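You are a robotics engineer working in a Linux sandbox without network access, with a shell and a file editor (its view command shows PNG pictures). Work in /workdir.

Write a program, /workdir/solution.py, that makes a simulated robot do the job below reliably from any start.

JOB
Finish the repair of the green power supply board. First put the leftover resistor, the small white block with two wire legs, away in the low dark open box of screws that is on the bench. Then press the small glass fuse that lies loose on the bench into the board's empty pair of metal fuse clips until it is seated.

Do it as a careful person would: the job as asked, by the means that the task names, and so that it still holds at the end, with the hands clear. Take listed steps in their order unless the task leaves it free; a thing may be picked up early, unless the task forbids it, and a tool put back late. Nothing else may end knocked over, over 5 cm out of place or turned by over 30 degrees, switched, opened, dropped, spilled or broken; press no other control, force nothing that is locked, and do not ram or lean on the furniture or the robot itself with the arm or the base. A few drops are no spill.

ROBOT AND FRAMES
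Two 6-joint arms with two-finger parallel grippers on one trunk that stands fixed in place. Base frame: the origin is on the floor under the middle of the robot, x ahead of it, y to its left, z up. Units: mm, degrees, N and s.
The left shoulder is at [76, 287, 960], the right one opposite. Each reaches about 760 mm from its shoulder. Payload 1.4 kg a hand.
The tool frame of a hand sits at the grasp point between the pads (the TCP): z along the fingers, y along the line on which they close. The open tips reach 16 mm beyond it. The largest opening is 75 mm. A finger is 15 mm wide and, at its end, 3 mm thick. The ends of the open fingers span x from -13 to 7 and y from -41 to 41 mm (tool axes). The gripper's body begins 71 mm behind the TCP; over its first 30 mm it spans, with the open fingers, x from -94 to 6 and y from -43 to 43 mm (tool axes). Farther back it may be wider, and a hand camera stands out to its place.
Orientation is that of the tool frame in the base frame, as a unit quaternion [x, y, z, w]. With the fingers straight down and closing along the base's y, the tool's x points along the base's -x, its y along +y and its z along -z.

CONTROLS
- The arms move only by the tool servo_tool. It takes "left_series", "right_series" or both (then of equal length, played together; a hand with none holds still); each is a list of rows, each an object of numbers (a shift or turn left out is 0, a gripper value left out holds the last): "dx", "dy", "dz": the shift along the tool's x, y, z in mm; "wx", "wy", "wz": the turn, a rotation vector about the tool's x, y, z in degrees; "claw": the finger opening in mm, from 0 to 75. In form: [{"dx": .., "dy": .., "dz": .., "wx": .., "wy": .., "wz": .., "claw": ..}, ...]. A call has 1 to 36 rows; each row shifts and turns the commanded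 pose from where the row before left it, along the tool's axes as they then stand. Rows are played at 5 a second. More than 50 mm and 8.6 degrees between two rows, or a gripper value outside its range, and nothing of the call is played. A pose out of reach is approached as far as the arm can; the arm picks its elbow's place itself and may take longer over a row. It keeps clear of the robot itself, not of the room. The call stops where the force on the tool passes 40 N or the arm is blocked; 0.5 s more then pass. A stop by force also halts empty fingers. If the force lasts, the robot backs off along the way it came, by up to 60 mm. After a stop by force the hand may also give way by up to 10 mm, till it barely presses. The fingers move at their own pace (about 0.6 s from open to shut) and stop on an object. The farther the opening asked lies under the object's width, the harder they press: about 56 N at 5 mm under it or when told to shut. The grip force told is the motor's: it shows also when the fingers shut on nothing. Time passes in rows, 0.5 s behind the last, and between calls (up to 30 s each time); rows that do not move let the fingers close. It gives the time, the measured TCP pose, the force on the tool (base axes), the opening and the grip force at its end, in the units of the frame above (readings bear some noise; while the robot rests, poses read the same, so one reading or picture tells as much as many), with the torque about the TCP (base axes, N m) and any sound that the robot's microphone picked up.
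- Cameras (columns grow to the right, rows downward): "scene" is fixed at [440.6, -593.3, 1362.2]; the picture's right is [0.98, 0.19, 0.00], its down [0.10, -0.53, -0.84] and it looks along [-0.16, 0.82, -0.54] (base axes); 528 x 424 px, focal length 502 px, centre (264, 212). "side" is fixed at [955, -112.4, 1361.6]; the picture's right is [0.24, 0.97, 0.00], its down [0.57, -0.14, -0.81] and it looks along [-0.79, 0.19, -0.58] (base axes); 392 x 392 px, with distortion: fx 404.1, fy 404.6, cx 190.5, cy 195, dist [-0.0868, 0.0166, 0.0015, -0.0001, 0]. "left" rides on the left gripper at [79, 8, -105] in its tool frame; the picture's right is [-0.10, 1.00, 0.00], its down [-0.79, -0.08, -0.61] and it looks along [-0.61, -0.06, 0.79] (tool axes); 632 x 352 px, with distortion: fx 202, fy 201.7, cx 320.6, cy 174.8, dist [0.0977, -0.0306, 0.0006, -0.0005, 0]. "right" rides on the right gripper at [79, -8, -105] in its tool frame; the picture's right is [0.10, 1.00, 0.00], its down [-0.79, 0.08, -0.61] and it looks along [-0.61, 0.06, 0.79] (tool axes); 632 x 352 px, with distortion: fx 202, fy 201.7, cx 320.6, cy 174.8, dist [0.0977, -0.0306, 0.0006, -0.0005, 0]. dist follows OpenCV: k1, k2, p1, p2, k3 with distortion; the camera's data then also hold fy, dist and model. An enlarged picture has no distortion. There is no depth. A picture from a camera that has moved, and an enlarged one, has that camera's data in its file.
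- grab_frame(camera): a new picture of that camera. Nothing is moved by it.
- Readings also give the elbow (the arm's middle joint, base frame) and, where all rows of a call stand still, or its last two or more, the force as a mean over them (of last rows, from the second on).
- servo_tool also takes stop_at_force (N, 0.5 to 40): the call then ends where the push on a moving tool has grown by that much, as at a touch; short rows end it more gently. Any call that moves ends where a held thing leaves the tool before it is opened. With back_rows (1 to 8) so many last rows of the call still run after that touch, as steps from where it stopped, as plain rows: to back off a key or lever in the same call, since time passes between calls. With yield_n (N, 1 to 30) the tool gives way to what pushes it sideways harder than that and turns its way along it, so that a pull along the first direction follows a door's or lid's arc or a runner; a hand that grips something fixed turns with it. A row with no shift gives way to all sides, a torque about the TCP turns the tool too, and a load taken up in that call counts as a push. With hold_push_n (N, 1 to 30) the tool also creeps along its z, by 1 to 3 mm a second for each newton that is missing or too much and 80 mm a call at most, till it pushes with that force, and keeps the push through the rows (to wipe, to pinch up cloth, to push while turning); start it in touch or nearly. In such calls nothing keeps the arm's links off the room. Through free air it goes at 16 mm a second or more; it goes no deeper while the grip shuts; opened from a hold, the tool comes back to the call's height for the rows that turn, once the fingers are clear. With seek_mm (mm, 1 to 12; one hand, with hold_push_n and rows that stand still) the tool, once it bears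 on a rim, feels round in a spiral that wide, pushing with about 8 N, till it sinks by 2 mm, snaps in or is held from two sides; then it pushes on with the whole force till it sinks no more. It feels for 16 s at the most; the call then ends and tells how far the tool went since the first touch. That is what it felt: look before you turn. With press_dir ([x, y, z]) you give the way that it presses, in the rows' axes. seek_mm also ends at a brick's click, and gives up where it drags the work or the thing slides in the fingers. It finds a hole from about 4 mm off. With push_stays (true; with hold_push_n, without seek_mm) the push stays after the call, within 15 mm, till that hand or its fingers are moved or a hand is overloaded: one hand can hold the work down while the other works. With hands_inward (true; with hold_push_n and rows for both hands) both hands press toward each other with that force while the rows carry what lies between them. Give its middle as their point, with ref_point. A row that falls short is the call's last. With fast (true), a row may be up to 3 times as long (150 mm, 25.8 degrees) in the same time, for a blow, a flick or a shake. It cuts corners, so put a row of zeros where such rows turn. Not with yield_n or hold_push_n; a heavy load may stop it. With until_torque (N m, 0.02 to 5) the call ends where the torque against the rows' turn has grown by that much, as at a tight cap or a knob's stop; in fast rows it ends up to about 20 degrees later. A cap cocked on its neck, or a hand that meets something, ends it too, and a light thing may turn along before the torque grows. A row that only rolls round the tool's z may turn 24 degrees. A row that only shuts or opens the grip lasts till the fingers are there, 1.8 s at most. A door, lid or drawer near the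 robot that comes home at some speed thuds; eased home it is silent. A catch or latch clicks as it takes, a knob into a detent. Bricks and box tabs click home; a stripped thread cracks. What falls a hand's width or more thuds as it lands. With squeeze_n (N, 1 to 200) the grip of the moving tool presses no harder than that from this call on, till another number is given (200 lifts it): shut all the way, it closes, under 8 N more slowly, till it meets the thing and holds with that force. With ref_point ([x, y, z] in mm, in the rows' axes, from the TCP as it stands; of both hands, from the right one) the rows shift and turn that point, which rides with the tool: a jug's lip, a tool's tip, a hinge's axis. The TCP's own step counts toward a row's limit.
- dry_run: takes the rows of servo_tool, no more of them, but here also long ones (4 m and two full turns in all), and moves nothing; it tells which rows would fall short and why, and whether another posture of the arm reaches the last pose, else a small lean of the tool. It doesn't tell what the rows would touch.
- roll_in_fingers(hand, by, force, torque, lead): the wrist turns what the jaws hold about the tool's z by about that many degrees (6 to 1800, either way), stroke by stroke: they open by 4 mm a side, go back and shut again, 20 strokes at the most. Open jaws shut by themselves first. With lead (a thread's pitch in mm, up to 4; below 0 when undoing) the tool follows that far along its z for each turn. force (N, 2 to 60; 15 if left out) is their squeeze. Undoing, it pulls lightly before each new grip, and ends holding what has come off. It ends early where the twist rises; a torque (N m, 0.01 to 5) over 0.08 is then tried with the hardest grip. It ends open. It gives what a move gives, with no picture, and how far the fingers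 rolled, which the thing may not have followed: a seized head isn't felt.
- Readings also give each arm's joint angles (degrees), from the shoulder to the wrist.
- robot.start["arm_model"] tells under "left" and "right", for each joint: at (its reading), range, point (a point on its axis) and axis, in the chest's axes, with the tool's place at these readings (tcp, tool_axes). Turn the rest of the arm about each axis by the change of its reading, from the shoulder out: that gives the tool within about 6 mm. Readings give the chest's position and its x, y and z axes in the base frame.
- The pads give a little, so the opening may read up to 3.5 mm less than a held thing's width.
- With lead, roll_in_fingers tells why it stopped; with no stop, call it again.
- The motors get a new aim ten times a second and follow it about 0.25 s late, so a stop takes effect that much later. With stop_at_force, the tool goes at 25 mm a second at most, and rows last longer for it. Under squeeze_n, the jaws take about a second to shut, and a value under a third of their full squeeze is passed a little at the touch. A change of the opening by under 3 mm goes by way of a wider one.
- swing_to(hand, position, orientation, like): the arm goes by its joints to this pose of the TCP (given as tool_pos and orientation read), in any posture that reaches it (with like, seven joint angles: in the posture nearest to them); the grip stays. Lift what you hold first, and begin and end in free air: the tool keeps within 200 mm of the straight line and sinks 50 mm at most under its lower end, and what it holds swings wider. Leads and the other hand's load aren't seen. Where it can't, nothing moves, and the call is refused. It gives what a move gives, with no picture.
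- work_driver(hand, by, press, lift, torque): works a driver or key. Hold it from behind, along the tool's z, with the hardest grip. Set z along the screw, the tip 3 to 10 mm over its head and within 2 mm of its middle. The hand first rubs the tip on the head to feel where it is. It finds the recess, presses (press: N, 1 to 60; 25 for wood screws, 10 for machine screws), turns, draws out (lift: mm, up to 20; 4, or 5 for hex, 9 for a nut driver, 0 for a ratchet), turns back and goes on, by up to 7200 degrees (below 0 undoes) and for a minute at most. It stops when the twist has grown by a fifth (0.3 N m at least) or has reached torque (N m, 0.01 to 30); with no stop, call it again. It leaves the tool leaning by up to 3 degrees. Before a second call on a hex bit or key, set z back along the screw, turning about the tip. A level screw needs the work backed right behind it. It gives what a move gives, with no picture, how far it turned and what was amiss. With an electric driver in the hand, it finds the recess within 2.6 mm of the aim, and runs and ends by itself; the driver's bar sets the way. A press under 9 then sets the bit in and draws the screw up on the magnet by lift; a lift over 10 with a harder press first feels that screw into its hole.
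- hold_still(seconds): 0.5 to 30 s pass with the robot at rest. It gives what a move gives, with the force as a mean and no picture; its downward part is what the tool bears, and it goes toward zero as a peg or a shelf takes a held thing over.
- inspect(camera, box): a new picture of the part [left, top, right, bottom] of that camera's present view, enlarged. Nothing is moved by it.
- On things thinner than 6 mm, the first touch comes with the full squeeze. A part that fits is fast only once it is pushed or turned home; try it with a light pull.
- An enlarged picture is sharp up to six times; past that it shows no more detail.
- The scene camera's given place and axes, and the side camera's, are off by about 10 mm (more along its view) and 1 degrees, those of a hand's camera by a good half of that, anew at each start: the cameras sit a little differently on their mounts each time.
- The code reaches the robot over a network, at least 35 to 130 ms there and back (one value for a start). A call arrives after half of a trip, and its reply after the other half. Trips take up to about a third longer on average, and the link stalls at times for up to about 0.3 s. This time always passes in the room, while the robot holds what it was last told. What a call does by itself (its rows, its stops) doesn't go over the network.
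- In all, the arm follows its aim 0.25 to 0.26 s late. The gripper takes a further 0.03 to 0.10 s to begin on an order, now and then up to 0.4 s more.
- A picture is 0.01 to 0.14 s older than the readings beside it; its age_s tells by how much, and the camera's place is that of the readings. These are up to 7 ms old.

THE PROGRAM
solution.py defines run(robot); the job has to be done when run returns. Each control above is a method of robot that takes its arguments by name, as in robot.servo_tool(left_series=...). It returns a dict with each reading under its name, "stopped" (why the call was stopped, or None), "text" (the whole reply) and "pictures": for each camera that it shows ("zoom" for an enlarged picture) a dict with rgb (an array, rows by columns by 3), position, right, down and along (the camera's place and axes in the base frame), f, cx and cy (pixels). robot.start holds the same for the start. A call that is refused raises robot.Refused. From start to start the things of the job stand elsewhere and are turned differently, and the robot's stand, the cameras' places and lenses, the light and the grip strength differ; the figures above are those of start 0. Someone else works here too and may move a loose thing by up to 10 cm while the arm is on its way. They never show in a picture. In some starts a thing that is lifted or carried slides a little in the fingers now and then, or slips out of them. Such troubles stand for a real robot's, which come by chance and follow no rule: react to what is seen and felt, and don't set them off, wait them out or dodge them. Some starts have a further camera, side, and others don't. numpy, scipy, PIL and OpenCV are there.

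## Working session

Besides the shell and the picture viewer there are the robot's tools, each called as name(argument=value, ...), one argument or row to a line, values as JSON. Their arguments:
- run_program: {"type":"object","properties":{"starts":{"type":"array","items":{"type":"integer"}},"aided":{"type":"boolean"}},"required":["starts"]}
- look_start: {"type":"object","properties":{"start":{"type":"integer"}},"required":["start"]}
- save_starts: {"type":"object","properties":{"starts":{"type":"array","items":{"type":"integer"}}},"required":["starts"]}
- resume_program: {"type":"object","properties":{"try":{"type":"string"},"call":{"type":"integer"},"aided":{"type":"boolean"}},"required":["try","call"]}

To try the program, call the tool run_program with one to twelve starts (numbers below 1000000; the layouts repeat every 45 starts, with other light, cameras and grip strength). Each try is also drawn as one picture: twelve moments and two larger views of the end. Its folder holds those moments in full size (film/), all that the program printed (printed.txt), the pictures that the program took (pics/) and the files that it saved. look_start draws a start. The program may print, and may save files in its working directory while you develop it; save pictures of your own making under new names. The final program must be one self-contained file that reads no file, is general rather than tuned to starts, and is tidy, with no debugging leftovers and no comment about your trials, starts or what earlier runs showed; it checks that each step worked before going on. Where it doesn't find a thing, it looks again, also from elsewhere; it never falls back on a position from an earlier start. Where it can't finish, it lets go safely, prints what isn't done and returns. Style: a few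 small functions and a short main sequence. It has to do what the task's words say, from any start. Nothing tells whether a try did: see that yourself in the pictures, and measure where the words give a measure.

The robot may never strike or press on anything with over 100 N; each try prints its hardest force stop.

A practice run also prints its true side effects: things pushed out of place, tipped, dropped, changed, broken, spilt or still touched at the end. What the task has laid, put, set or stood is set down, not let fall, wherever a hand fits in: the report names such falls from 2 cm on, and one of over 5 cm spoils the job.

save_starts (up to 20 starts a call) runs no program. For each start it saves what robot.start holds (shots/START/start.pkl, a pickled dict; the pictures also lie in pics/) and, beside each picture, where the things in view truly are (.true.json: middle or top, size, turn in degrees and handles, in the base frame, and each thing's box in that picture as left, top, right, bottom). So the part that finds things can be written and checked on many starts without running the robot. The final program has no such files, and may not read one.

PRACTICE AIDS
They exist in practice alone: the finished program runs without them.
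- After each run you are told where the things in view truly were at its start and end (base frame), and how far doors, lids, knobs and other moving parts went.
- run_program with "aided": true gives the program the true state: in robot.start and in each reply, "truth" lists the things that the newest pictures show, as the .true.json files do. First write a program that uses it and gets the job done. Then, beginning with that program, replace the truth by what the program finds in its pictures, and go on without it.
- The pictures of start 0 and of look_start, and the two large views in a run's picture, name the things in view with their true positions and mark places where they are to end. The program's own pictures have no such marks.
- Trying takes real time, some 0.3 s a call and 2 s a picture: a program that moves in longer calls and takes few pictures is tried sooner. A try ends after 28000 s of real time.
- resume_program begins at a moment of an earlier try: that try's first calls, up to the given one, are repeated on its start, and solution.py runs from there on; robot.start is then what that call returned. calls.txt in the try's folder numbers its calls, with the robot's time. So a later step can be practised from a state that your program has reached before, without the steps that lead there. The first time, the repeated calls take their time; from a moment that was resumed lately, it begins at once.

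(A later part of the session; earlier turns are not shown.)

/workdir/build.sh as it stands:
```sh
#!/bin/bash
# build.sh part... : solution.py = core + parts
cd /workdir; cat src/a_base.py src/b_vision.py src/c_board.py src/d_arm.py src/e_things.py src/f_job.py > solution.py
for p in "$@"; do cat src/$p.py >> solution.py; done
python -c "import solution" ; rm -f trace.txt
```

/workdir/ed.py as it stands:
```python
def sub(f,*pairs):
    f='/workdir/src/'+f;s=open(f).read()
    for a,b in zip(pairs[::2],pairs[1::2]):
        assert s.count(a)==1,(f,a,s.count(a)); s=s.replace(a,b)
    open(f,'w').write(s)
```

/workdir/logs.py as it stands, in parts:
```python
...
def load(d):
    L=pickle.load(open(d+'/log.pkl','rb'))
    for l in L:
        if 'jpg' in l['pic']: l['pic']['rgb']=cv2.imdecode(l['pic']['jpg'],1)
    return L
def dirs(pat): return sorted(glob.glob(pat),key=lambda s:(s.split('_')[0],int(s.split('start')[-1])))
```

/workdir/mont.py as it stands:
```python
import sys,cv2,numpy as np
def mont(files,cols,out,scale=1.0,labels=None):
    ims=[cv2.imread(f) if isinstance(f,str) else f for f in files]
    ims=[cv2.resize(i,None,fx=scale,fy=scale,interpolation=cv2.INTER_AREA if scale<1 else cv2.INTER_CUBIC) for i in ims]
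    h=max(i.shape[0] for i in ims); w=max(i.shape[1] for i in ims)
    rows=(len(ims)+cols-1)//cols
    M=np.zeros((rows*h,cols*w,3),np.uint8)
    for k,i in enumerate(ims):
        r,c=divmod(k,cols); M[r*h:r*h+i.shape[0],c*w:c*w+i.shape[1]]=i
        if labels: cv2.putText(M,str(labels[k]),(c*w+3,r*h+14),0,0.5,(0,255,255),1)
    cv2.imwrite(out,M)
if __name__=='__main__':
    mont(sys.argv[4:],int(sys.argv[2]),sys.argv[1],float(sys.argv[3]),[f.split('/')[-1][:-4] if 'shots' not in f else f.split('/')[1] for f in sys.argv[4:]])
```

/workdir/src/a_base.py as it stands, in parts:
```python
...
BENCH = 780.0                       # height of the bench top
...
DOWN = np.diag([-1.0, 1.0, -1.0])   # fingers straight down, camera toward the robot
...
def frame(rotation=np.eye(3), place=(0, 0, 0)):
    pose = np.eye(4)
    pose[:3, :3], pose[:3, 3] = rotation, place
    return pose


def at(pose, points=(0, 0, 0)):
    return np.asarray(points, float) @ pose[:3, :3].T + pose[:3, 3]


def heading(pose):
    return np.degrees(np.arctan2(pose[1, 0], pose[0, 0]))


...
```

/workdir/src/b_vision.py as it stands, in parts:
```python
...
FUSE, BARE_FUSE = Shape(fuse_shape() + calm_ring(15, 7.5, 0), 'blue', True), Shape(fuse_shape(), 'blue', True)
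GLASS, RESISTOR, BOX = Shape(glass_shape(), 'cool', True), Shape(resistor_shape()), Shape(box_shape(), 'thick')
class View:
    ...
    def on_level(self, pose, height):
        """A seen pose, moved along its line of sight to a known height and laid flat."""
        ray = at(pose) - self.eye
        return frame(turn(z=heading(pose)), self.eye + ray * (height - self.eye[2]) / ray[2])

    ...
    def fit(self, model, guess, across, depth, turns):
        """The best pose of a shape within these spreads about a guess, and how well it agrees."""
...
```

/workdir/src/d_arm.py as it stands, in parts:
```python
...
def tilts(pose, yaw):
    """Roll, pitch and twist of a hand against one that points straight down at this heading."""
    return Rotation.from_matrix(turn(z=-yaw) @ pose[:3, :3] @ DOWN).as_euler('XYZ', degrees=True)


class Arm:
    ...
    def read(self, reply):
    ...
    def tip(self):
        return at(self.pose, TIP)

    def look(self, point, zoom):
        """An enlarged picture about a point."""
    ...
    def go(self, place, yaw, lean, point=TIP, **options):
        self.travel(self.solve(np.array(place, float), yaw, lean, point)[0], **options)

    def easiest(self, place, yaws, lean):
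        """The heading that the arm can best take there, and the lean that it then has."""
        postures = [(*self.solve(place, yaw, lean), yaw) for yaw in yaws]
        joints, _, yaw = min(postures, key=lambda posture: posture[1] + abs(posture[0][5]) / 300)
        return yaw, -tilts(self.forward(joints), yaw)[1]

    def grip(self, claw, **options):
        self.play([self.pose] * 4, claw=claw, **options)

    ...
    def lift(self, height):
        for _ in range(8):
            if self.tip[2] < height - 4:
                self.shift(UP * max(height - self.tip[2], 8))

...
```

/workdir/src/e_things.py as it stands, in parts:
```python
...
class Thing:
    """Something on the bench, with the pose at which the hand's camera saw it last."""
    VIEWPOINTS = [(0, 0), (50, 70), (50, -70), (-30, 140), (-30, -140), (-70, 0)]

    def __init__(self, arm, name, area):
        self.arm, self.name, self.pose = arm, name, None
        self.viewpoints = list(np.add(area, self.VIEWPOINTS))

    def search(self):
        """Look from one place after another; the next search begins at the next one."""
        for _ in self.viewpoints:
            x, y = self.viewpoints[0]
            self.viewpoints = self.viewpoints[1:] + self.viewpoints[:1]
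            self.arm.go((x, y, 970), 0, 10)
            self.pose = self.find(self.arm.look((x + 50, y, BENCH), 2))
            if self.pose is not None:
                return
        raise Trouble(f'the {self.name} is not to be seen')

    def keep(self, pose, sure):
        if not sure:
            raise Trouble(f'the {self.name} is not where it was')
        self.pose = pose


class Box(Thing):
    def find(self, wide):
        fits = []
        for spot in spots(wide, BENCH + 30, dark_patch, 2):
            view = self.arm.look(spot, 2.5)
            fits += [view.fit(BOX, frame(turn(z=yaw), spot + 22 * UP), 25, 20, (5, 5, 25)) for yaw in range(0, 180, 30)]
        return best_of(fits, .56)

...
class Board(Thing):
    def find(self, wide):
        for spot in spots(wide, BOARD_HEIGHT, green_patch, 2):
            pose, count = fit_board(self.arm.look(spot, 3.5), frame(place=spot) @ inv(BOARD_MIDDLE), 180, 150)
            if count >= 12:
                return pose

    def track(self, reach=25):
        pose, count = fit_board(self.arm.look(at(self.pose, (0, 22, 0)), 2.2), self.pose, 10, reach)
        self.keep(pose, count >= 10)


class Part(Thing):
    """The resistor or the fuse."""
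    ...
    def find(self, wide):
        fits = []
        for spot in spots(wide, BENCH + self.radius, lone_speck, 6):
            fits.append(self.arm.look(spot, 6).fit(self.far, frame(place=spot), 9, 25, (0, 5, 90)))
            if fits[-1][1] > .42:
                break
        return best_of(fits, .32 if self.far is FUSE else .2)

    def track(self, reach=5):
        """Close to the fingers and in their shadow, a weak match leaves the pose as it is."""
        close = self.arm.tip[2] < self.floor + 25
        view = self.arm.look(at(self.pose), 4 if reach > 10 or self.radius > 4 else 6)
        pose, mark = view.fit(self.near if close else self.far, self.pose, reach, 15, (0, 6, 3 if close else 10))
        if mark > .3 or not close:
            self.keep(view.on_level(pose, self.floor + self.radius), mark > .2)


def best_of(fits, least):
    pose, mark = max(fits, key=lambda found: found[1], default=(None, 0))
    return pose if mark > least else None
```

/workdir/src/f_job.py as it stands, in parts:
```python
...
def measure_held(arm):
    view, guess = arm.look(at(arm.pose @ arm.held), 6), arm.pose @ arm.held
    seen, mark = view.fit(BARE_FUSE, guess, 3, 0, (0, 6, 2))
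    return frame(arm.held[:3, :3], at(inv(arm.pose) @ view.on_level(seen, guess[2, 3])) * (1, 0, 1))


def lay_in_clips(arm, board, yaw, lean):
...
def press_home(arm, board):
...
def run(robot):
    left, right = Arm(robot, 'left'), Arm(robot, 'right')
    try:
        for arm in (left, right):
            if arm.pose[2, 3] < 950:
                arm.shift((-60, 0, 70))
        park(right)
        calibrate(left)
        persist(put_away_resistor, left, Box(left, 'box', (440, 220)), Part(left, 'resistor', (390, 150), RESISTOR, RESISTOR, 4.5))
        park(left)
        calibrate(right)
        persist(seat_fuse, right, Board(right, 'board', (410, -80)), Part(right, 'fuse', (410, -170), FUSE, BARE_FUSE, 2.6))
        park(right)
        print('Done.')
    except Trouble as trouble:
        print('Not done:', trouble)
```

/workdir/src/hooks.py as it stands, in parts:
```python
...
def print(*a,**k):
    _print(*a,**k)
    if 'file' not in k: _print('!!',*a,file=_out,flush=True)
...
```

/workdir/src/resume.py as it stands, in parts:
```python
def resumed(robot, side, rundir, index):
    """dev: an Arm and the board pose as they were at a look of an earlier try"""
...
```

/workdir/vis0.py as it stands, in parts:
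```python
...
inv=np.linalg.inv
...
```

```bash
cd /workdir; ls runs | tail -20; cat tr.sh; cat ed.py; for s in 1 2 4 5; do echo "== $s"; grep -n "seat_fuse.pick_up" runs/021_start$s/trace.txt | grep -v "  look" | tail -6 | cut -c1-260; grep "look" runs/021_start$s/trace.txt | grep -E "pick_up_r|measure_held" | tail -5 | cut -c1-220; done
```

```text
015_start3
016_start0
017_start0
017_start7
018_start0
019_start0
020_start0
020_start3
021_start1
021_start2
021_start4
021_start5
021_start6
021_start7
021_start8
021_start9
022_start2
023_start2
024_start2
025_start2
#!/bin/bash
grep -v '^  look' $1/trace.txt | sed "s/'hold_push_n'/push/; s/  */ /g; s/\[ /[/g" | cut -c1-${2:-200}
def sub(f,*pairs):
    f='/workdir/src/'+f;s=open(f).read()
    for a,b in zip(pairs[::2],pairs[1::2]):
        assert s.count(a)==1,(f,a,s.count(a)); s=s.replace(a,b)
    open(f,'w').write(s)
== 1
146:t73.4 r seat_fuse.pick_up.press d [0. 0. 0.] got [  4.3  -0.2 -13.2] tip [ 490.2 -190.9  778.5] F [-1.4 -0.5  5. ] w 20.0 {'hold_push_n': 3}  
149:t75.8 r seat_fuse.pick_up.grip d [0. 0. 0.] got [ 3.3  0.  -0.7] tip [ 493.7 -189.6  778.3] F [-4.4  0.1  4.4] w 4.2 {'squeeze_n': 20}  
  look 46 seat_fuse.measure_held_r [ 484.9 -186.7  807.6] 6 [('istor', [584.0, 213.0, 787.0], -168.0, 0), ('crews', [581.0, 188.0, 806.0], -83.0, 0), ('board', [587.0, -22.0, 813.0], 55.0, 0), (' fuse', [487.0, -179.0, 8
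  look 53 seat_fuse.lay_in_clips.measure_held_r [628.  -35.4 837.2] 6 [('istor', [584.0, 213.0, 787.0], -168.0, 0), ('crews', [581.0, 188.0, 806.0], -83.0, 0), ('board', [587.0, -22.0, 813.0], 55.0, 0), (' fuse', [627.0,
  look 71 seat_fuse.lay_in_clips.measure_held_r [629.  -34.8 833.9] 6 [('istor', [584.0, 213.0, 787.0], -168.0, 0), ('crews', [581.0, 188.0, 806.0], -83.0, 0), ('board', [587.0, -22.0, 813.0], 55.0, 0), (' fuse', [629.0,
  look 88 seat_fuse.lay_in_clips.measure_held_r [629.2 -35.4 832.6] 6 [('istor', [584.0, 213.0, 787.0], -168.0, 0), ('crews', [581.0, 188.0, 806.0], -83.0, 0), ('board', [587.0, -22.0, 813.0], 55.0, 0), (' fuse', [628.0,
  look 108 seat_fuse.lay_in_clips.measure_held_r [626.9 -37.8 835.3] 6 [('istor', [584.0, 213.0, 787.0], -168.0, 0), ('crews', [581.0, 188.0, 806.0], -83.0, 0), ('board', [585.0, -23.0, 813.0], 54.0, 0), (' fuse', [626.0
== 2
282:t117.7 r seat_fuse.pick_up.press d [0. 0. 0.] got [ -0.3   0.3 -12.6] tip [ 390.  -142.7  777.6] F [-0.4  0.1  6.5] w 20.0 {'hold_push_n': 3}  
313:t131.2 r seat_fuse.pick_up.press d [0. 0. 0.] got [-1.1 -0.2 -2.9] tip [ 387.8 -136.6  777.3] F [-1.4 -2.3  6.6] w 20.0 {'hold_push_n': 3}  
316:t133.7 r seat_fuse.pick_up.grip d [0. 0. 0.] got [-6.8 -0.4 -0.6] tip [ 380.9 -137.   777.1] F [-0.4 -1.6  7.4] w 4.1 {'squeeze_n': 20}  
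  look 106 seat_fuse.measure_held_r [ 380.3 -134.9  805.5] 6 [('istor', [404.0, 284.0, 787.0], 95.0, 0), ('crews', [408.0, 285.0, 806.0], 94.0, 0), ('board', [485.0, 24.0, 813.0], 32.0, 0), (' fuse', [382.0, -131.0, 809.
  look 118 seat_fuse.lay_in_clips.measure_held_r [521.   -5.1 837. ] 6 [('istor', [404.0, 284.0, 787.0], 95.0, 0), ('crews', [408.0, 285.0, 806.0], 94.0, 0), ('board', [485.0, 24.0, 813.0], 32.0, 0), (' fuse', [522.0, -4
  look 125 seat_fuse.lay_in_clips.measure_held_r [520.8  -5.6 820. ] 6 [('istor', [404.0, 284.0, 787.0], 95.0, 0), ('crews', [408.0, 285.0, 806.0], 94.0, 0), ('board', [485.0, 24.0, 813.0], 32.0, 0), (' fuse', [521.0, -5
== 4
314:t133.3 r seat_fuse.pick_up.press d [0. 0. 0.] got [ 1.6 -0.1 -8.2] tip [ 390.4 -238.   780.5] F [-1.7 -0.1  5.5] w 19.9 {'hold_push_n': 3}  
317:t135.6 r seat_fuse.pick_up.grip d [0. 0. 0.] got [ 4.6  0.2 -0.4] tip [ 396.  -237.5  779.8] F [ 2.1 -0.2  4.6] w 4.4 {'squeeze_n': 20}  
  look 90 seat_fuse.measure_held_r [ 385.1 -236.6  809.6] 6 [('istor', [447.0, 218.0, 787.0], -34.0, 0), ('crews', [446.0, 220.0, 806.0], 145.0, 0), ('board', [469.0, -74.0, 813.0], -23.0, 0), (' fuse', [388.0, -231.0, 8
  look 102 seat_fuse.lay_in_clips.measure_held_r [ 466.4 -112.   841.4] 6 [('istor', [447.0, 218.0, 787.0], -34.0, 0), ('crews', [446.0, 220.0, 806.0], 145.0, 0), ('board', [469.0, -74.0, 813.0], -23.0, 0), (' fuse', [46
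  look 109 seat_fuse.lay_in_clips.measure_held_r [ 466.9 -113.5  824.8] 6 [('istor', [447.0, 218.0, 787.0], -34.0, 0), ('crews', [446.0, 220.0, 806.0], 145.0, 0), ('board', [469.0, -74.0, 813.0], -23.0, 0), (' fuse', [46
== 5
354:t165.4 r seat_fuse.pick_up.press d [0. 0. 0.] got [  0.    0.4 -10.2] tip [ 437.1 -129.6  780.9] F [0.5 0.7 6.1] w 20.2 {'hold_push_n': 3}  
357:t167.8 r seat_fuse.pick_up.grip d [0. 0. 0.] got [-2.   0.  -0.2] tip [ 434.9 -129.5  780.6] F [-2.5 -1.4  5.8] w 4.2 {'squeeze_n': 20}  
  look 100 seat_fuse.measure_held_r [ 431.5 -130.7  808. ] 6 [('istor', [488.0, 355.0, 787.0], 9.0, 0), ('crews', [506.0, 357.0, 806.0], -170.0, 0), ('board', [454.0, 4.0, 813.0], -18.0, 0), (' fuse', [435.0, -132.0, 806
  look 111 seat_fuse.lay_in_clips.measure_held_r [452.6 -33.  839.6] 6 [('istor', [488.0, 355.0, 787.0], 9.0, 0), ('crews', [506.0, 357.0, 806.0], -170.0, 0), ('board', [454.0, 4.0, 813.0], -18.0, 0), (' fuse', [452.0, -
  look 120 seat_fuse.lay_in_clips.measure_held_r [454.7 -34.1 824.1] 6 [('istor', [488.0, 355.0, 787.0], 9.0, 0), ('crews', [506.0, 357.0, 806.0], -170.0, 0), ('board', [454.0, 4.0, 813.0], -18.0, 0), (' fuse', [454.0, -
```

```bash
cd /workdir; cat logs.py off.py; cat > fz.py <<'E'
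import pickle,sys,glob
for d in sorted(glob.glob(sys.argv[1])):
    try: L=pickle.load(open(d+'/log.pkl','rb'))
    except Exception as e: continue
    last=None;print('==',d)
    for i,l in enumerate(L):
        t=[t for t in l['truth'] if 'fuse' in t['name']]
        if t and l['cam']=='right':
            t=t[0];k=(round(t['yaw']/3),t['tilt'])
            if k!=last: print('  ',i,l['tag'],t['centre'],t['yaw'],t['tilt'])
            last=k
E
python fz.py 'runs/02[01]_*'; python - <<'E'
import pickle
L=pickle.load(open('/workdir/runs/021_start2/log.pkl','rb'))
print([t for t in L[130]['truth'] if 'fuse' in t['name']])
E
cat runs/021_start2/printed.txt | tail -30
```

```text
import pickle,glob,cv2,re,numpy as np
def load(d):
    L=pickle.load(open(d+'/log.pkl','rb'))
    for l in L:
        if 'jpg' in l['pic']: l['pic']['rgb']=cv2.imdecode(l['pic']['jpg'],1)
    return L
def dirs(pat): return sorted(glob.glob(pat),key=lambda s:(s.split('_')[0],int(s.split('start')[-1])))
# offline helpers
import sys,os,pickle
from logs import *
from mont import mont
for f in 'a_base b_vision c_board d_arm'.split(): exec(open(f'/workdir/src/{f}.py').read())
np.set_printoptions(precision=1,suppress=True,linewidth=200)
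def collect(pat,regex,name):
    out=[]
    for d in dirs(pat):
        T={}
        for i,l in enumerate(load(d)):
            for t in l['truth'] or []: T[t['name']]=t
            if re.search(regex,l['tag']): l=dict(l,T=dict(T),id=d[5:8]+'/'+d.split('start')[-1]+':%d'%i);l['pic'].pop('jpg',0);out.append(l)
    pickle.dump(out,open(f'/tmp/{name}.pkl','wb'));return out
def get(name): return pickle.load(open(f'/tmp/{name}.pkl','rb'))
def px(view,P):
    q=np.c_[np.atleast_2d(P),np.ones(len(np.atleast_2d(P)))]@view.matrix.T;return q[:,:2]/q[:,2:]
def draw(view,lines,im=None):
    im=np.ascontiguousarray(view.rgb.astype(np.uint8)[...,::-1]) if im is None else im
    for P,c in lines: cv2.polylines(im,[np.int32(px(view,P)*16)],True,c,1,cv2.LINE_AA,4)
    return im
== runs/020_start0
   49 calibrate_r [440.0, -180.0, 783.0] -90.0 0
   68 seat_fuse.measure_held_r [439.0, -183.0, 808.0] -90.0 9
   69 seat_fuse.lay_in_clips.track_r [508.0, -59.0, 916.0] -140.0 4
   70 seat_fuse.lay_in_clips.track_r [506.0, -53.0, 870.0] -141.0 3
   88 seat_fuse.press_home_r [499.0, -53.0, 819.0] -140.0 0
== runs/020_start3
   103 calibrate_r [440.0, -130.0, 783.0] -90.0 0
   124 seat_fuse.lay_in_clips.track_r [457.0, 58.0, 918.0] 146.0 10
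   125 seat_fuse.lay_in_clips.track_r [453.0, 58.0, 865.0] 146.0 7
   127 lay_in_clips.lower.track_r [449.0, 54.0, 843.0] 147.0 6
   138 lay_in_clips.lower.track_r [453.0, 57.0, 822.0] 146.0 7
   140 seat_fuse.press_home_r [453.0, 56.0, 819.0] 146.0 0
== runs/021_start1
   27 calibrate_r [490.0, -180.0, 783.0] -90.0 0
   46 seat_fuse.measure_held_r [487.0, -179.0, 809.0] -88.0 44
   47 seat_fuse.lay_in_clips.track_r [629.0, -55.0, 905.0] -124.0 47
   48 seat_fuse.lay_in_clips.track_r [631.0, -37.0, 867.0] -124.0 46
   52 lay_in_clips.lower.track_r [627.0, -38.0, 839.0] -124.0 45
   55 lay_in_clips.lower.track_r [629.0, -37.0, 840.0] -124.0 46
   60 seat_fuse.search_r [470.0, -7.0, 978.0] -175.0 42
   62 seat_fuse.lay_in_clips.track_r [624.0, -49.0, 908.0] -126.0 50
   63 seat_fuse.lay_in_clips.track_r [630.0, -43.0, 858.0] -126.0 49
   66 lay_in_clips.lower.track_r [627.0, -39.0, 847.0] -125.0 48
   67 lay_in_clips.lower.track_r [628.0, -39.0, 847.0] -125.0 49
   76 seat_fuse.search_r [470.0, -144.0, 973.0] -175.0 50
   78 seat_fuse.lay_in_clips.track_r [631.0, -53.0, 906.0] -126.0 50
   79 seat_fuse.lay_in_clips.track_r [629.0, -43.0, 863.0] -125.0 48
   81 lay_in_clips.lower.track_r [631.0, -40.0, 859.0] -125.0 49
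   83 lay_in_clips.lower.track_r [629.0, -37.0, 847.0] -125.0 48
   85 lay_in_clips.lower.track_r [629.0, -37.0, 843.0] -125.0 49
   87 lay_in_clips.lower.track_r [628.0, -37.0, 835.0] -125.0 48
   90 lay_in_clips.lower.track_r [629.0, -37.0, 835.0] -125.0 49
   95 lay_in_clips.lower.track_r [633.0, -34.0, 826.0] -124.0 50
   97 seat_fuse.search_r [388.0, 65.0, 967.0] -175.0 46
   99 seat_fuse.lay_in_clips.track_r [620.0, -61.0, 914.0] -128.0 50
   100 seat_fuse.lay_in_clips.track_r [626.0, -43.0, 863.0] -127.0 49
   114 lay_in_clips.lower.track_r [630.0, -38.0, 826.0] -126.0 50
   117 lay_in_clips.lower.track_r [630.0, -38.0, 827.0] -126.0 51
   119 lay_in_clips.lower.track_r [630.0, -37.0, 827.0] -126.0 52
== runs/021_start2
   76 calibrate_r [390.0, -130.0, 783.0] -90.0 0
   106 seat_fuse.measure_held_r [382.0, -131.0, 809.0] -88.0 44
   107 seat_fuse.lay_in_clips.track_r [525.0, -14.0, 909.0] -147.0 45
== runs/021_start4
   71 calibrate_r [390.0, -230.0, 783.0] -90.0 0
   90 seat_fuse.measure_held_r [388.0, -231.0, 809.0] -88.0 24
   91 seat_fuse.lay_in_clips.track_r [467.0, -123.0, 907.0] 157.0 14
   107 lay_in_clips.lower.track_r [466.0, -120.0, 824.0] 158.0 14
   110 seat_fuse.press_home_r [467.0, -120.0, 819.0] 157.0 0
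== runs/021_start5
   83 seat_fuse.search_r [440.0, -130.0, 783.0] -90.0 0
   100 seat_fuse.measure_held_r [435.0, -132.0, 806.0] -88.0 3
   101 seat_fuse.lay_in_clips.track_r [460.0, -41.0, 913.0] 161.0 9
   121 seat_fuse.press_home_r [453.0, -42.0, 819.0] 161.0 0
== runs/021_start6
== runs/021_start7
== runs/021_start8
   32 seat_fuse.search_r [490.0, -130.0, 783.0] -90.0 0
   65 seat_fuse.measure_held_r [486.0, -135.0, 804.0] -91.0 4
   67 seat_fuse.lay_in_clips.track_r [508.0, -30.0, 869.0] -89.0 3
   74 lay_in_clips.lower.track_r [505.0, -32.0, 839.0] -89.0 4
   84 seat_fuse.press_home_r [505.0, -32.0, 819.0] -89.0 0
== runs/021_start9
   77 seat_fuse.search_r [490.0, -180.0, 783.0] -90.0 0
   104 seat_fuse.measure_held_r [481.0, -181.0, 807.0] -90.0 1
   105 seat_fuse.lay_in_clips.track_r [408.0, -14.0, 900.0] -94.0 2
   124 seat_fuse.press_home_r [414.0, -14.0, 819.0] -93.0 0
   134 press_home.lower.track_r [414.0, -14.0, 819.0] -93.0 1
   135 seat_fuse.press_home.track_r [414.0, -13.0, 819.0] -93.0 0
[{'name': 'glass fuse', 'centre': [521.0, -5.0, 819.0], 'size': [20.0, 5.0, 5.0], 'yaw': -148.0, 'tilt': 45, 'foot_top_z': [816.0, 823.0]}]
seat_fuse: the fuse did not snap in
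seat_fuse: the fuse is not to be seen
seat_fuse: the fuse is not to be seen
seat_fuse: the fuse is not to be seen
Not done: the fuse is not to be seen
```

```bash
cd /workdir; grep -n "" runs/021_start2/calls.txt | sed -n '1,3p;195,225p' | cut -c1-150; ./tr.sh runs/021_start2 | sed -n '/t109/,/t135/p' | cut -c1-170 | tail -50
```

```text
1:1 3.0 s servo_tool
2:2 5.9 s servo_tool
3:3 6.3 s inspect
195:195 145.6 s servo_tool
196:196 145.8 s inspect
197:197 146.7 s servo_tool
198:198 146.9 s inspect
199:199 147.8 s servo_tool
200:200 147.9 s inspect
201:201 148.9 s servo_tool
202:202 149.0 s inspect
203:203 150.0 s servo_tool
204:204 150.1 s inspect
205:205 151.1 s servo_tool
206:206 151.2 s inspect
207:207 151.5 s inspect
208:208 151.7 s inspect
209:209 152.6 s servo_tool
210:210 152.7 s inspect
211:211 153.7 s servo_tool
212:212 153.8 s inspect
213:213 154.7 s servo_tool
214:214 154.9 s inspect
215:215 155.8 s servo_tool
216:216 155.9 s inspect
217:217 156.9 s servo_tool
218:218 157.0 s inspect
219:219 157.2 s inspect
220:220 158.9 s servo_tool
221:221 160.0 s servo_tool
222:222 160.9 s servo_tool
223:223 161.0 s inspect
224:224 162.9 s servo_tool
225:225 163.0 s inspect
t109.4 r pick_up.lower.shift d [0.6 -0.2 -4.3] got [0.1 0.3 -3.8] tip [387.9 -142.2 805.5] F [-0.7 1.3 1.4] w 20.0 
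 #89 FUSE 0.40 [389.3 -147. 788.7] yaw -90.5 moved [0.4 -6.8 6.1] tool [17.1 -0.8 30. ]
t110.5 r pick_up.lower.shift d [0.4 -0.4 -3.4] got [-0.3 -0. -4.8] tip [388. -142.6 800.6] F [-3.4 0.3 2.1] w 20.0 
 #90 BARE_FUSE 0.44 [389.7 -147.5 789.2] yaw -90.8 moved [0.6 -6.8 6.6] tool [16. -1.2 25.6]
t111.6 r pick_up.lower.shift d [0.6 -0.3 -3. ] got [1. -0.8 -3.1] tip [389.3 -143.3 798.3] F [-0.7 1. 2.4] w 20.0 
 #91 BARE_FUSE 0.43 [389.9 -147.4 788.9] yaw -90.6 moved [0.5 -7.1 6.3] tool [14.2 -0.1 23.7]
t112.7 r pick_up.lower.shift d [-0.1 0.3 -3. ] got [-0.7 0. -3.1] tip [388.9 -143.4 795.6] F [0.5 0.8 1.6] w 20.0 
 #92 BARE_FUSE 0.43 [389.8 -147.2 788.7] yaw -90.5 moved [0.2 -6.9 6.1] tool [13.1 -0.6 21.4]
t113.8 r pick_up.lower.shift d [0.2 0.4 -3. ] got [0.7 0.5 -3.4] tip [389.8 -143. 792.5] F [0.2 0.5 1.6] w 20.0 
 #93 BARE_FUSE 0.42 [390.1 -147.4 789.1] yaw -90.8 moved [0.6 -7.1 6.5] tool [12.7 0.1 17.7]
t114.8 r pick_up.lower.shift d [-0.3 0.3 -3. ] got [-0.2 -0.3 -3. ] tip [389.9 -143. 789.8] F [0.1 0.6 2. ] w 20.0 
 #94 BARE_FUSE 0.42 [389.9 -136.3 780.2] yaw -88.5 moved [0.2 3.4 -2.4] tool [4.3 0.7 27.7]
t117.7 r seat_fuse.pick_up.press d [0. 0. 0.] got [-0.3 0.3 -12.6] tip [390. -142.7 777.6] F [-0.4 0.1 6.5] w 20.0 {push: 3} 
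 #95 BARE_FUSE 0.31 [390.2 -129.6 775.2] yaw -88.3 moved [0.2 9.7 -7.4] tool [-4.3 0.5 22.9]
t118.8 r pick_up.lift.shift d [0. 0. 19.9] got [-8.6 -3.8 1.5] tip [381.3 -146.6 779.2] F [0.7 0.3 -3.7] w 20.0 
t119.6 r pick_up.lift.shift d [0. 0. 18.4] got [3. 1.2 21.3] tip [384.6 -145.3 800.5] F [2.1 1.5 -3. ] w 20.0 
 #96 BARE_FUSE 0.43 [388.9 -136.9 780.7] yaw -89.8 moved [-1.6 -0.4 0.5] tool [6.1 -4.4 37.6]
t120.7 r pick_up.lower.shift d [2.7 3.8 -4.8] got [3.8 3.4 2.3] tip [388.4 -141.7 802.9] F [-5. -2.7 1. ] w 20.0 
 #97 FUSE 0.40 [388.4 -146.4 790.1] yaw -91.5 moved [-0.6 -10.1 9.9] tool [15.9 0.4 26.6]
t121.8 r pick_up.lower.shift d [-0.6 2.1 -5.4] got [1.9 3.4 -4.5] tip [390.7 -138.4 798.7] F [0.3 -0.8 2.5] w 20.0 
 #98 BARE_FUSE 0.43 [388.4 -144.2 788.3] yaw -91.2 moved [0.7 -8.5 8.2] tool [16.4 3. 23.8]
t122.8 r pick_up.lower.shift d [-2.2 0.3 -4.4] got [-1.7 0.6 -3. ] tip [389.6 -137.7 796.1] F [-0.1 -0.7 1. ] w 20.0 
 #99 BARE_FUSE 0.41 [388.8 -148.7 792.1] yaw -92.8 moved [1.1 -13.4 11.9] tool [18.8 1.1 16. ]
t123.9 r pick_up.lower.shift d [-1.2 -0.1 -3.7] got [-1.2 0.2 -4.5] tip [388.7 -137.5 792. ] F [-0.3 0.2 4. ] w 20.0 
 #100 BARE_FUSE 0.41 [388.5 -138.9 783.5] yaw -90.5 moved [0.6 -3.6 3.3] tool [11.4 0.8 23.7]
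t125.0 r pick_up.lower.shift d [-0.6 -0. -3. ] got [-1.4 -0.1 -3.5] tip [387.8 -137.6 788.8] F [0. -0.2 1.8] w 20.0 
 #101 BARE_FUSE 0.41 [388.5 -136.8 781.9] yaw -90.3 moved [0.2 -1.9 1.8] tool [9. 0. 23.1]
t126.0 r pick_up.lower.shift d [-0. 0.2 -3. ] got [-0.7 0.2 -3.6] tip [387.7 -137.4 785.7] F [3.3 -0.2 0.6] w 20.0 
 #102 BARE_FUSE 0.39 [388.4 -132.5 778.8] yaw -89.5 moved [0.1 2.2 -1.4] tool [4.9 -0.7 24.2]
t127.1 r pick_up.lower.shift d [0.5 0.4 -3. ] got [0.3 0.1 -3.6] tip [387.8 -137.3 782.1] F [-0.3 -0.9 1.5] w 20.0 
 #103 BARE_FUSE 0.36 [388.7 -132. 778.4] yaw -89.9 moved [0.2 2.2 -1.7] tool [3.5 -0.3 21.8]
t128.2 r pick_up.lower.shift d [0.3 0.3 -3. ] got [-0.1 1.1 -2.3] tip [388.2 -136.2 780.3] F [1.2 0.2 2.6] w 20.0 
 #104 BARE_FUSE 0.35 [389.4 -138.1 782.7] yaw -93.5 moved [0.6 -3.8 2.5] tool [7.7 -0.6 13.1]
t131.2 r seat_fuse.pick_up.press d [0. 0. 0.] got [-1.1 -0.2 -2.9] tip [387.8 -136.6 777.3] F [-1.4 -2.3 6.6] w 20.0 {push: 3} 
 #105 BARE_FUSE 0.33 [389.4 -138. 782.5] yaw -92.8 moved [0.1 -3.2 2.3] tool [6.5 -1.3 11. ]
t133.7 r seat_fuse.pick_up.grip d [0. 0. 0.] got [-6.8 -0.4 -0.6] tip [380.9 -137. 777.1] F [-0.4 -1.6 7.4] w 4.1 {'squeeze_n': 20} 
t134.7 r pick_up.lift.shift d [0. 0. 25.2] got [-1.7 -0.9 8.9] tip [379.1 -137.9 786. ] F [0.1 -0.1 -3.2] w 4.1 
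t135.6 r pick_up.lift.shift d [0. 0. 16.3] got [1. 0.7 17.4] tip [380.2 -137.2 803.3] F [-1.9 -0.7 -2.7] w 4.1 
```

```bash
cd /workdir; cat table.py; python table.py | head -45
```

```text
import json,glob,pickle,os
import numpy as np
for s in sorted(int(x) for x in os.listdir('shots')):
    th={}
    for f in glob.glob(f'shots/{s}/pics/*.true.json'):
        c=f.split('_')[-1].split('.')[0]
        for t in json.load(open(f))['things']:
            e=th.setdefault(t['name'],dict(t,seen=''))
            if 'box' in t: e['seen']+=c[0] if c!='side' else 'd'
    st=pickle.load(open(f'shots/{s}/start.pkl','rb'))
    o=f'{s:3d} '
    for n in ['power resistor','box of wood screws','power supply board','glass fuse']:
        t=th.get(n)
        if t is None: o+=' NONE |'; continue
        o+='%4d %4d %4d y%4d %s %-4s|'%(*t['centre'],t['yaw'],'x'.join(str(int(v)) for v in t['size']),''.join(sorted(t['seen'])))
    print(o, [k for k in ('scene','side') if k in st.get('pictures',st)], set(th)-{'power resistor','box of wood screws','power supply board','glass fuse','fan rotor','board wire'})
  0  359  149  784 y 105 54x10x9 dlrs| 457  226  806 y-160 112x72x52 dlrs| 459  -29  813 y  40 152x146x67 dlrs| 440 -180  783 y -90 20x5x5 s   | ['scene', 'side'] set()
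  1  424   61  784 y 142 54x10x9 dlrs| 579  188  806 y -82 112x72x52 dlrs| 587  -22  813 y  55 152x146x67 dlrs| 490 -180  783 y -90 20x5x5 ds  | ['scene', 'side'] set()
  2  306   55  784 y 178 54x10x9 dlrs| 408  285  806 y  94 112x72x52 dlrs| 485   24  813 y  32 152x146x67 dlrs| 390 -130  783 y -90 20x5x5 s   | ['scene', 'side'] set()
  3  394  272  784 y  31 54x10x9 dls | 539  266  806 y 171 112x72x52 dlrs| 440   13  813 y 146 152x146x67 dlrs| 440 -130  783 y -90 20x5x5 rs  | ['scene', 'side'] {'iron cord', 'mobile phone', 'right bench drawer', 'air gun hose'}
  4  327   90  784 y -28 54x10x9 dlrs| 446  220  806 y 145 112x72x52 dlrs| 469  -74  813 y -23 152x146x67 dlrs| 390 -230  783 y -90 20x5x5 d   | ['scene', 'side'] {'left bench drawer', 'air gun hose'}
  5  366  280  784 y  81 54x10x9 dlrs| 506  357  806 y-170 112x72x52 dlrs| 454    4  813 y -18 152x146x67 dlrs| NONE | ['scene', 'side'] {'left bench drawer'}
  6  314  213  784 y -25 54x10x9 dlrs| 474  270  806 y  81 112x72x52 dlrs| 478   40  813 y 163 152x146x67 dlrs| NONE | ['scene', 'side'] {'left bench drawer'}
  7  325  159  784 y-170 54x10x9 dlrs| 365  267  806 y 169 112x72x52 dlrs| 475   -9  813 y 112 152x146x67 dlrs| NONE | ['scene', 'side'] {'left bench drawer'}
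  8  439  238  784 y  77 54x10x9 dlrs| 549  280  806 y  64 112x72x52 dlrs| 549  -18  813 y -89 152x146x67 dlrs| NONE | ['scene', 'side'] set()
  9  517  134  784 y-108 54x10x9 dls | 557  250  806 y  56 112x72x52 dlrs| 459   -2  813 y -94 152x146x67 dlrs| NONE | ['scene', 'side'] set()
 10  462  145  784 y  10 54x10x9 dlrs| 573  282  806 y 155 112x72x52 drs | 464    2  813 y-128 152x146x67 dlrs| 440 -130  783 y -90 20x5x5 r   | ['scene', 'side'] {'mobile phone', 'right bench drawer', 'charging plug', 'iron cord', 'air gun hose'}
 11  373  214  784 y -70 54x10x9 dlrs| 443  247  806 y -90 112x72x52 dlrs| 371    5  813 y -54 152x146x67 dlrs| 390 -180  783 y -90 20x5x5 ls  | ['scene', 'side'] {'left bench drawer'}
 12  365   96  784 y  71 54x10x9 dlrs| 532  143  806 y  13 112x72x52 dlrs| 532  -33  813 y  95 152x146x67 dlrs| NONE | ['scene', 'side'] set()
 13  458  185  784 y 104 54x10x9 dlrs| 565  244  806 y -91 112x72x52 dlrs| 457  -66  813 y -91 152x146x67 dlrs| 490 -180  783 y -90 20x5x5 d   | ['scene', 'side'] set()
 14  423  261  784 y-103 54x10x9 dlrs| 555  148  806 y  -8 112x72x52 dlrs| 414  -56  813 y -17 152x146x67 dlrs| 440 -180  783 y -90 20x5x5 s   | ['scene', 'side'] set()
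 15  475  218  784 y 107 54x10x9 dlrs| 585  343  806 y 110 112x72x52 dlrs| 477   25  813 y -10 152x146x67 dlrs| 490 -130  783 y -90 20x5x5 s   | ['scene', 'side'] set()
 16  312  196  784 y-143 54x10x9 dlrs| 423  159  806 y-175 112x72x52 dlrs| 488   12  813 y-103 152x146x67 dlrs| NONE | ['scene', 'side'] set()
 17  420  171  784 y  72 54x10x9 dlrs| 443  323  806 y 178 112x72x52 dlrs| 509   -6  813 y-158 152x146x67 dlrs| 440 -130  783 y -90 20x5x5 s   | ['scene', 'side'] {'left bench drawer'}
 18  391   58  784 y-162 54x10x9 dlrs| 464  292  806 y-163 112x72x52 dlrs| 454  -71  813 y 170 152x146x67 dlrs| 440 -180  783 y -90 20x5x5 d   | ['scene', 'side'] set()
 19  389  166  784 y-150 54x10x9 dlrs| 543  229  806 y 124 112x72x52 drs | 527  -53  813 y  -8 152x146x67 dlrs| 440 -180  783 y -90 20x5x5 d   | ['scene', 'side'] set()
 20  366  117  784 y  31 54x10x9 dlrs| 548  267  806 y 113 112x72x52 dlrs| 461    6  813 y-177 152x146x67 dlrs| NONE | ['scene', 'side'] set()
 21  329  281  784 y  78 54x10x9 dls | 542  257  806 y -34 112x72x52 dlrs| 451  -18  813 y  70 152x146x67 dlrs| 390 -180  783 y -90 20x5x5 r   | ['scene', 'side'] {'left bench drawer', 'mobile phone', 'right bench drawer', 'charging plug', 'iron cord', 'air gun hose'}
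 22  366  137  784 y-174 54x10x9 dlrs| 504  236  806 y  25 112x72x52 dlrs| 481  -95  813 y-140 152x146x67 dlrs| NONE | ['scene', 'side'] set()
 23  361  164  784 y -49 54x10x9 dlrs| 510  147  806 y  -7 112x72x52 dlrs| 516    0  813 y  80 152x146x67 dlrs| NONE | ['scene', 'side'] set()
 24  432  201  784 y  81 54x10x9 dlrs| 560  135  806 y -54 112x72x52 dlrs| 481  -34  813 y-167 152x146x67 dlrs| NONE | ['scene', 'side'] set()
 25  389  -21  784 y -53 54x10x9 dlrs| 492  240  806 y  57 112x72x52 dlrs| 556  -58  813 y  92 152x146x67 dlrs| NONE | ['scene', 'side'] set()
 26  413  180  784 y-169 54x10x9 dlrs| 593  167  806 y -26 112x72x52 dls | 442  -64  813 y  19 152x146x67 dlrs| 440 -180  783 y -90 20x5x5 d   | ['scene', 'side'] set()
 27  327   99  784 y  56 54x10x9 dlrs| 414  249  806 y 136 112x72x52 dlrs| 401  -50  813 y -17 152x146x67 dlrs| 390 -180  783 y -90 20x5x5 ls  | ['scene', 'side'] {'left bench drawer'}
 28  441   76  784 y -73 54x10x9 dlrs| 471  197  806 y -95 112x72x52 dlrs| 584  -54  813 y  -9 152x146x67 dlrs| 490 -230  783 y -90 20x5x5 s   | ['scene', 'side'] set()
 29  373  208  784 y 179 54x10x9 dlrs| 552  139  806 y  44 112x72x52 dlrs| 497  -54  813 y-173 152x146x67 dlrs| 440 -180  783 y -90 20x5x5 ds  | ['scene', 'side'] set()
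 30  361  224  784 y-134 54x10x9 dlrs| 512  219  806 y 167 112x72x52 dlrs| 403  -57  813 y  83 152x146x67 dlrs| 440 -180  783 y -90 20x5x5 d   | ['scene', 'side'] set()
 31  376  -40  784 y  87 54x10x9 dlrs| 576   75  806 y  39 112x72x52 dls | 488 -107  814 y -73 152x146x67 dlrs| NONE | ['scene', 'side'] set()
 32  301  199  784 y  49 54x10x9 dlrs| 527  153  806 y  29 112x72x52 dlrs| 467  -22  813 y-108 152x146x67 dlrs| 390 -230  783 y -90 20x5x5 s   | ['scene', 'side'] {'left bench drawer'}
 33  359  227  784 y -10 54x10x9 dlrs| 516  226  806 y -22 112x72x52 dlrs| 497  -57  813 y  64 152x146x67 dlrs| 390 -180  783 y -90 20x5x5 l   | ['scene', 'side'] set()
 34  455  166  784 y -60 54x10x9 dlrs| 507  322  806 y-167 112x72x52 dlrs| 518    6  813 y 107 152x146x67 dlrs| NONE | ['scene', 'side'] set()
 35  405  212  784 y 116 54x10x9 dlrs| 503  228  806 y  13 112x72x52 dlrs| 556  -38  813 y-139 152x146x67 dlrs| 490 -180  783 y -90 20x5x5 s   | ['scene', 'side'] set()
 36  451   69  784 y 161 54x10x9 dlrs| 483  224  806 y-171 112x72x52 dlrs| 508  -53  813 y -84 152x146x67 dlrs| 490 -230  783 y -90 20x5x5 s   | ['scene', 'side'] set()
 37  397  200  784 y -61 54x10x9 dlrs| 537  152  806 y-145 112x72x52 dlrs| 463  -26  813 y-125 152x146x67 dlrs| 440 -180  783 y -90 20x5x5 s   | ['scene', 'side'] set()
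 38  351   81  784 y -71 54x10x9 dlrs| 536  167  806 y-174 112x72x52 dlrs| 505   -7  813 y  -7 152x146x67 dlrs| 440 -130  783 y -90 20x5x5 ds  | ['scene', 'side'] set()
 39  416  225  784 y  46 54x10x9 dlrs| 585  253  806 y 157 112x72x52 drs | 431  -57  813 y-155 152x146x67 dlrs| 440 -180  783 y -90 20x5x5 s   | ['scene', 'side'] set()
```

```bash
cd /workdir; python - <<'E'
exec(open('off.py').read())
for d in dirs('runs/02[01]_*'):
    L=pickle.load(open(d+'/log.pkl','rb'))
    I=[i for i,l in enumerate(L) if l['tag'].startswith('seat_fuse.measure_held')]
    if not I: continue
    i=I[0];a,b,c=L[i-1],L[i],L[i+1]
    f=lambda l:[(t['centre'],t['tilt']) for t in l['truth'] if 'fuse' in t['name']]
    yaw=heading(a['pose']@frame(DOWN))
    print(d[5:],'yaw %.0f'%yaw,'tilts',tilts(a['pose'],yaw),'held0',at(b['held']),'held',at(c['held']),'w',b['w'],f(a),f(b))
    B=[(inv(x[3])@l['pose'],l['pose']) for l in L[i:] for x in l['fits'] if x[0]=='BOARD' and x[4]>9][3]
    yw=heading(B[1]@frame(DOWN));print('     board: read',tilts(B[1],yw),'true',tilts(B[0],heading(B[0]@frame(DOWN))))
E
```

```text
020_start0 yaw 88 tilts [  2.9 -18.1   0.9] held0 [ 4.3  0.  14.2] held [ 6.2  1.3 13.6] w 4.2 [([440.0, -180.0, 783.0], 0)] [([439.0, -183.0, 808.0], 9)]
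     board: read [  0.2 -19.    0.1] true [  0.8 -15.9   0.2]
020_start3 yaw 89 tilts [ -1.2 -22.   -0.5] held0 [ 4.  0. 14.] held [ 1.7 -0.3 15.3] w 4.2 [([440.0, -130.0, 783.0], 0)] [([434.0, -130.0, 811.0], 0)]
     board: read [  2.8 -23.4   1.1] true [  1.1 -25.8   0.5]
021_start1 yaw 87 tilts [  0.4 -36.4   0.2] held0 [ 2.5  0.  16.7] held [-3.7  0.  21.5] w 4.2 [([490.0, -180.0, 783.0], 0)] [([487.0, -179.0, 809.0], 44)]
     board: read [ -1.3 -38.8  -0.8] true [ -6.9 -39.5  -4.4]
021_start2 yaw 90 tilts [ -1.2 -21.3  -0.4] held0 [ 4.1  0.  14.8] held [ 3.7  0.  15. ] w 4.1 [([389.0, -130.0, 783.0], 0)] [([382.0, -131.0, 809.0], 44)]
     board: read [  0.1 -21.1   0. ] true [ -0.1 -22.7  -0. ]
021_start4 yaw 87 tilts [  6.8 -18.2   2.1] held0 [ 3.7  0.  14.2] held [ 2.1  0.  14.6] w 4.4 [([390.0, -230.0, 783.0], 0)] [([388.0, -231.0, 809.0], 24)]
     board: read [ -0.8 -19.5  -0.3] true [ -2.5 -16.6  -0.7]
021_start5 yaw 87 tilts [ -0.2 -19.5  -0.1] held0 [ 4.4  0.  14.1] held [ 3.8  0.  14.3] w 4.2 [([440.0, -130.0, 783.0], 0)] [([435.0, -132.0, 806.0], 3)]
     board: read [ -0.9 -19.4  -0.3] true [ -5.8 -19.2  -1.9]
021_start8 yaw 91 tilts [ -0.1 -22.8  -0. ] held0 [ 2.7  0.  15.3] held [ 5.   0.  14.3] w 4.2 [([490.0, -130.0, 783.0], 0)] [([486.0, -135.0, 804.0], 4)]
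     board: read [ -1.6 -25.2  -0.7] true [  2.7 -23.8   1.1]
021_start9 yaw 92 tilts [ -0.5 -20.2  -0.2] held0 [ 4.6  0.  14.4] held [ 3.5  0.  14.8] w 4.2 [([490.0, -180.0, 783.0], 0)] [([481.0, -181.0, 807.0], 1)]
     board: read [ -1.1 -20.6  -0.4] true [ -2.3 -20.8  -0.8]
```

```bash
cd /workdir; grep -E " 13[0-4]\.[0-9] s" runs/021_start2/calls.txt; python - <<'E'
from ed import sub
sub('e_things.py',
"""            self.arm.go((x, y, 970), 0, 10)
            self.pose = self.find(self.arm.look((x + 50, y, BENCH), 2))""",
"""            self.arm.go((x, y, 970), 0, 0)
            self.pose = self.find(self.arm.look((x + 30, y, BENCH), 2))""",
"VIEWPOINTS = [(0, 0), (50, 70), (50, -70), (-30, 140), (-30, -140), (-70, 0)]",
"VIEWPOINTS = [(0, 0), (70, 70), (70, -70), (0, 140), (0, -140), (-70, 0)]",
"count >= 10","count >= 7",
"return best_of(fits, .32 if self.far is FUSE else .2)","return best_of(fits, .3)",
"self.keep(view.on_level(pose, self.floor + self.radius), mark > .2)","self.keep(view.on_level(pose, self.floor + self.radius), mark > .28)")
sub('f_job.py',
"Box(left, 'box', (440, 220)), Part(left, 'resistor', (390, 150)","Box(left, 'box', (400, 220)), Part(left, 'resistor', (330, 140)",
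"Board(right, 'board', (410, -80)), Part(right, 'fuse', (410, -170)","Board(right, 'board', (380, -60)), Part(right, 'fuse', (370, -170)",
"view.fit(BARE_FUSE, guess, 3, 0, (0, 6, 2))","view.fit(GLASS, guess, 4, 0, (0, 6, 2))")
E
cat > src/x6.py <<'E'

def _run(robot):
    A,B=resumed(robot,'right','021_start2',105)
    L=pickle.load(open('/workdir/runs/021_start2/log.pkl','rb'))
    A.grip(0,squeeze_n=4);A.look(A.tip,6)
    A.grip(0,squeeze_n=20);A.look(A.tip,6)
    A.held=L[106]['held'];A.lift(A.tip[2]+25);A.held=measure_held(A)
    yaw,lean=A.easiest(at(B.pose,(0,0,50)),heading(B.pose)+np.array([0,180]),20)
    lay_in_clips(A,B,yaw,lean);press_home(A,B);print('snapped',A.snapped)
E
./build.sh hooks resume x6
```

```text
178 131.2 s servo_tool
179 131.3 s inspect
180 133.7 s servo_tool
181 134.7 s servo_tool
```

resume_program(
  try="021_start2",
  call=179,
  aided=true,
)

```text
start 2: the program ran to its end; ended at 181 s after 73 calls; force stops 0; side effects: none; picture: runs/026_start2/film.png
truly, at the start (base frame, mm): power resistor middle [306.0, 55.0, 784.0], turned 178.0 degrees; box of wood screws middle [408.0, 285.0, 806.0], turned 94.0 degrees; power supply board middle [485.0, 24.0, 813.0], turned 32.0 degrees; glass fuse middle [390.0, -130.0, 783.0], turned -90.0 degrees; fan rotor middle [482.0, 29.0, 797.0], turned to -0.0 degrees (shut 0.0, open 360.0); board wire middle [590.0, 34.0, 790.0]; board wire middle [593.0, 25.0, 790.0]
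truly, at the end (base frame, mm): power resistor middle [404.0, 284.0, 787.0], turned 95.0 degrees; box of wood screws middle [408.0, 285.0, 806.0], turned 94.0 degrees; power supply board middle [485.0, 24.0, 813.0], turned 32.0 degrees; glass fuse middle [521.0, -5.0, 819.0], turned -147.0 degrees; fan rotor middle [482.0, 29.0, 797.0], turned to -0.0 degrees (shut 0.0, open 360.0); board wire middle [593.0, 25.0, 790.0]; board wire middle [590.0, 34.0, 790.0]; air gun hose middle [677.0, -56.0, 811.0]; iron cord middle [702.0, -161.0, 788.0]; air heat knob middle [766.0, 86.0, 848.0], turned to 0.0 degrees (shut 0.0, open 270.0); air flow knob middle [784.0, 39.0, 848.0], turned to 135.0 degrees (shut 0.0, open 270.0); air switch middle [786.0, 61.0, 809.0], turned to -12.0 degrees (shut -12.0, open 12.0); iron heat knob middle [801.0, -8.0, 848.0], turned to 0.0 degrees (shut 0.0, open 270.0); iron switch middle [800.0, 24.0, 809.0], turned to -12.0 degrees (shut -12.0, open 12.0); alcohol spray bottle trigger middle [849.0, -150.0, 960.0], turned to -0.0 degrees (shut 0.0, open 20.0); hot air gun middle [900.0, -37.0, 896.0], turned 21.0 degrees
truly, parts that move: fan rotor turns from 0 (shut) to 360 (open) degrees: -0 at the start, -0 to -0 on the way, -0 at the end; right bench drawer slides from 0 (shut) to 300 (open) mm: 0 at the start, 0 to 0 on the way, 0 at the end; left bench drawer slides from 0 (shut) to 300 (open) mm: 0 at the start, 0 to 0 on the way, 0 at the end; air heat knob turns from 0 (shut) to 270 (open) degrees: 0 at the start, 0 to 0 on the way, 0 at the end; air flow knob turns from 0 (shut) to 270 (open) degrees: 135 at the start, 135 to 135 on the way, 135 at the end; iron heat knob turns from 0 (shut) to 270 (open) degrees: 0 at the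 start, 0 to 0 on the way, 0 at the end; iron switch turns from -12 (shut) to 12 (open) degrees: -12 at the start, -12 to -12 on the way, -12 at the end; air switch turns from -12 (shut) to 12 (open) degrees: -12 at the start, -12 to -12 on the way, -12 at the end
snapped True
```

```bash
cd /workdir; python fz.py 'runs/026_*'; ./tr.sh runs/026_start2 230 | grep -E "grip|press|GLASS" | grep -v "lower.shift"; grep -n "measure_held" runs/026_start2/trace.txt | cut -c1-60
```

```text
== runs/026_start2
   0 _r [382.0, -130.0, 783.0] -89.0 1
   3 lay_in_clips.track_r [524.0, -12.0, 911.0] -147.0 1
   22 press_home_r [520.0, -6.0, 819.0] -147.0 0
   32 press_home.lower.track_r [521.0, -5.0, 819.0] -147.0 1
   33 press_home.track_r [521.0, -5.0, 819.0] -147.0 0
t134.5 r grip d [0. 0. 0.] got [-6.4 -0.7 -0.3] tip [381.1 -137.2 777.2] F [0.5 -1.8 7.2] w 4.6 {'squeeze_n': 4} 
t136.2 r grip d [0. 0. 0.] got [-0.3 -0.1 -0.2] tip [380.8 -137.2 777.2] F [-1.2 -1.2 8.5] w 4.4 {'squeeze_n': 20} 
 #2 GLASS 0.68 [381.4 -134.8 807.1] yaw 87.7 moved [0.1 0.6 0.8] tool [3.2 -0. 14.3]
 #14 GLASS 0.73 [519.7 -5.4 834.6] yaw 32.1 moved [-0.2 0. -0.2] tool [2.6 0.1 15.6]
 #21 GLASS 0.70 [520.2 -5.2 820.8] yaw 32.1 moved [-0.1 0.1 -0.1] tool [2.5 0.1 15.5]
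t162.2 r lay_in_clips.grip d [0. 0. 0.] got [-0.9 -0.3 -3.1] tip [515.9 -7.6 815.8] F [-0.7 -0.3 2.2] w 13.3 
t166.2 r press_home.grip d [0. 0. 0.] got [-0.2 0.3 -0.2] tip [514. -8.9 839.3] F [1.4 -0.3 -1.7] w 0.0 
t179.1 r press_home.press d [0. 0. 0.] got [-0.2 0. -0.3] tip [521.3 -6.4 820.9] F [6.2 4.5 5.3] w 0.0 {push: 3} 
t180.1 r press_home.lift.shift d [0. 0. 40.] got [-2.7 -1.2 24.4] tip [518.4 -7.7 845.4] F [-4.6 -2.2 -1.6] w 0.0 
t181.0 r press_home.lift.shift d [0. 0. 15.6] got [1.2 0.3 19.4] tip [519.7 -7.3 864.8] F [-7.4 -4.4 -2. ] w 0.0 
7:  look 2 measure_held_r [ 381.  -135.1  806.2] 6 [('istor'
43:  look 14 lay_in_clips.measure_held_r [519.9  -5.4 834.9]
62:  look 21 lay_in_clips.measure_held_r [520.3  -5.  821.1]
```

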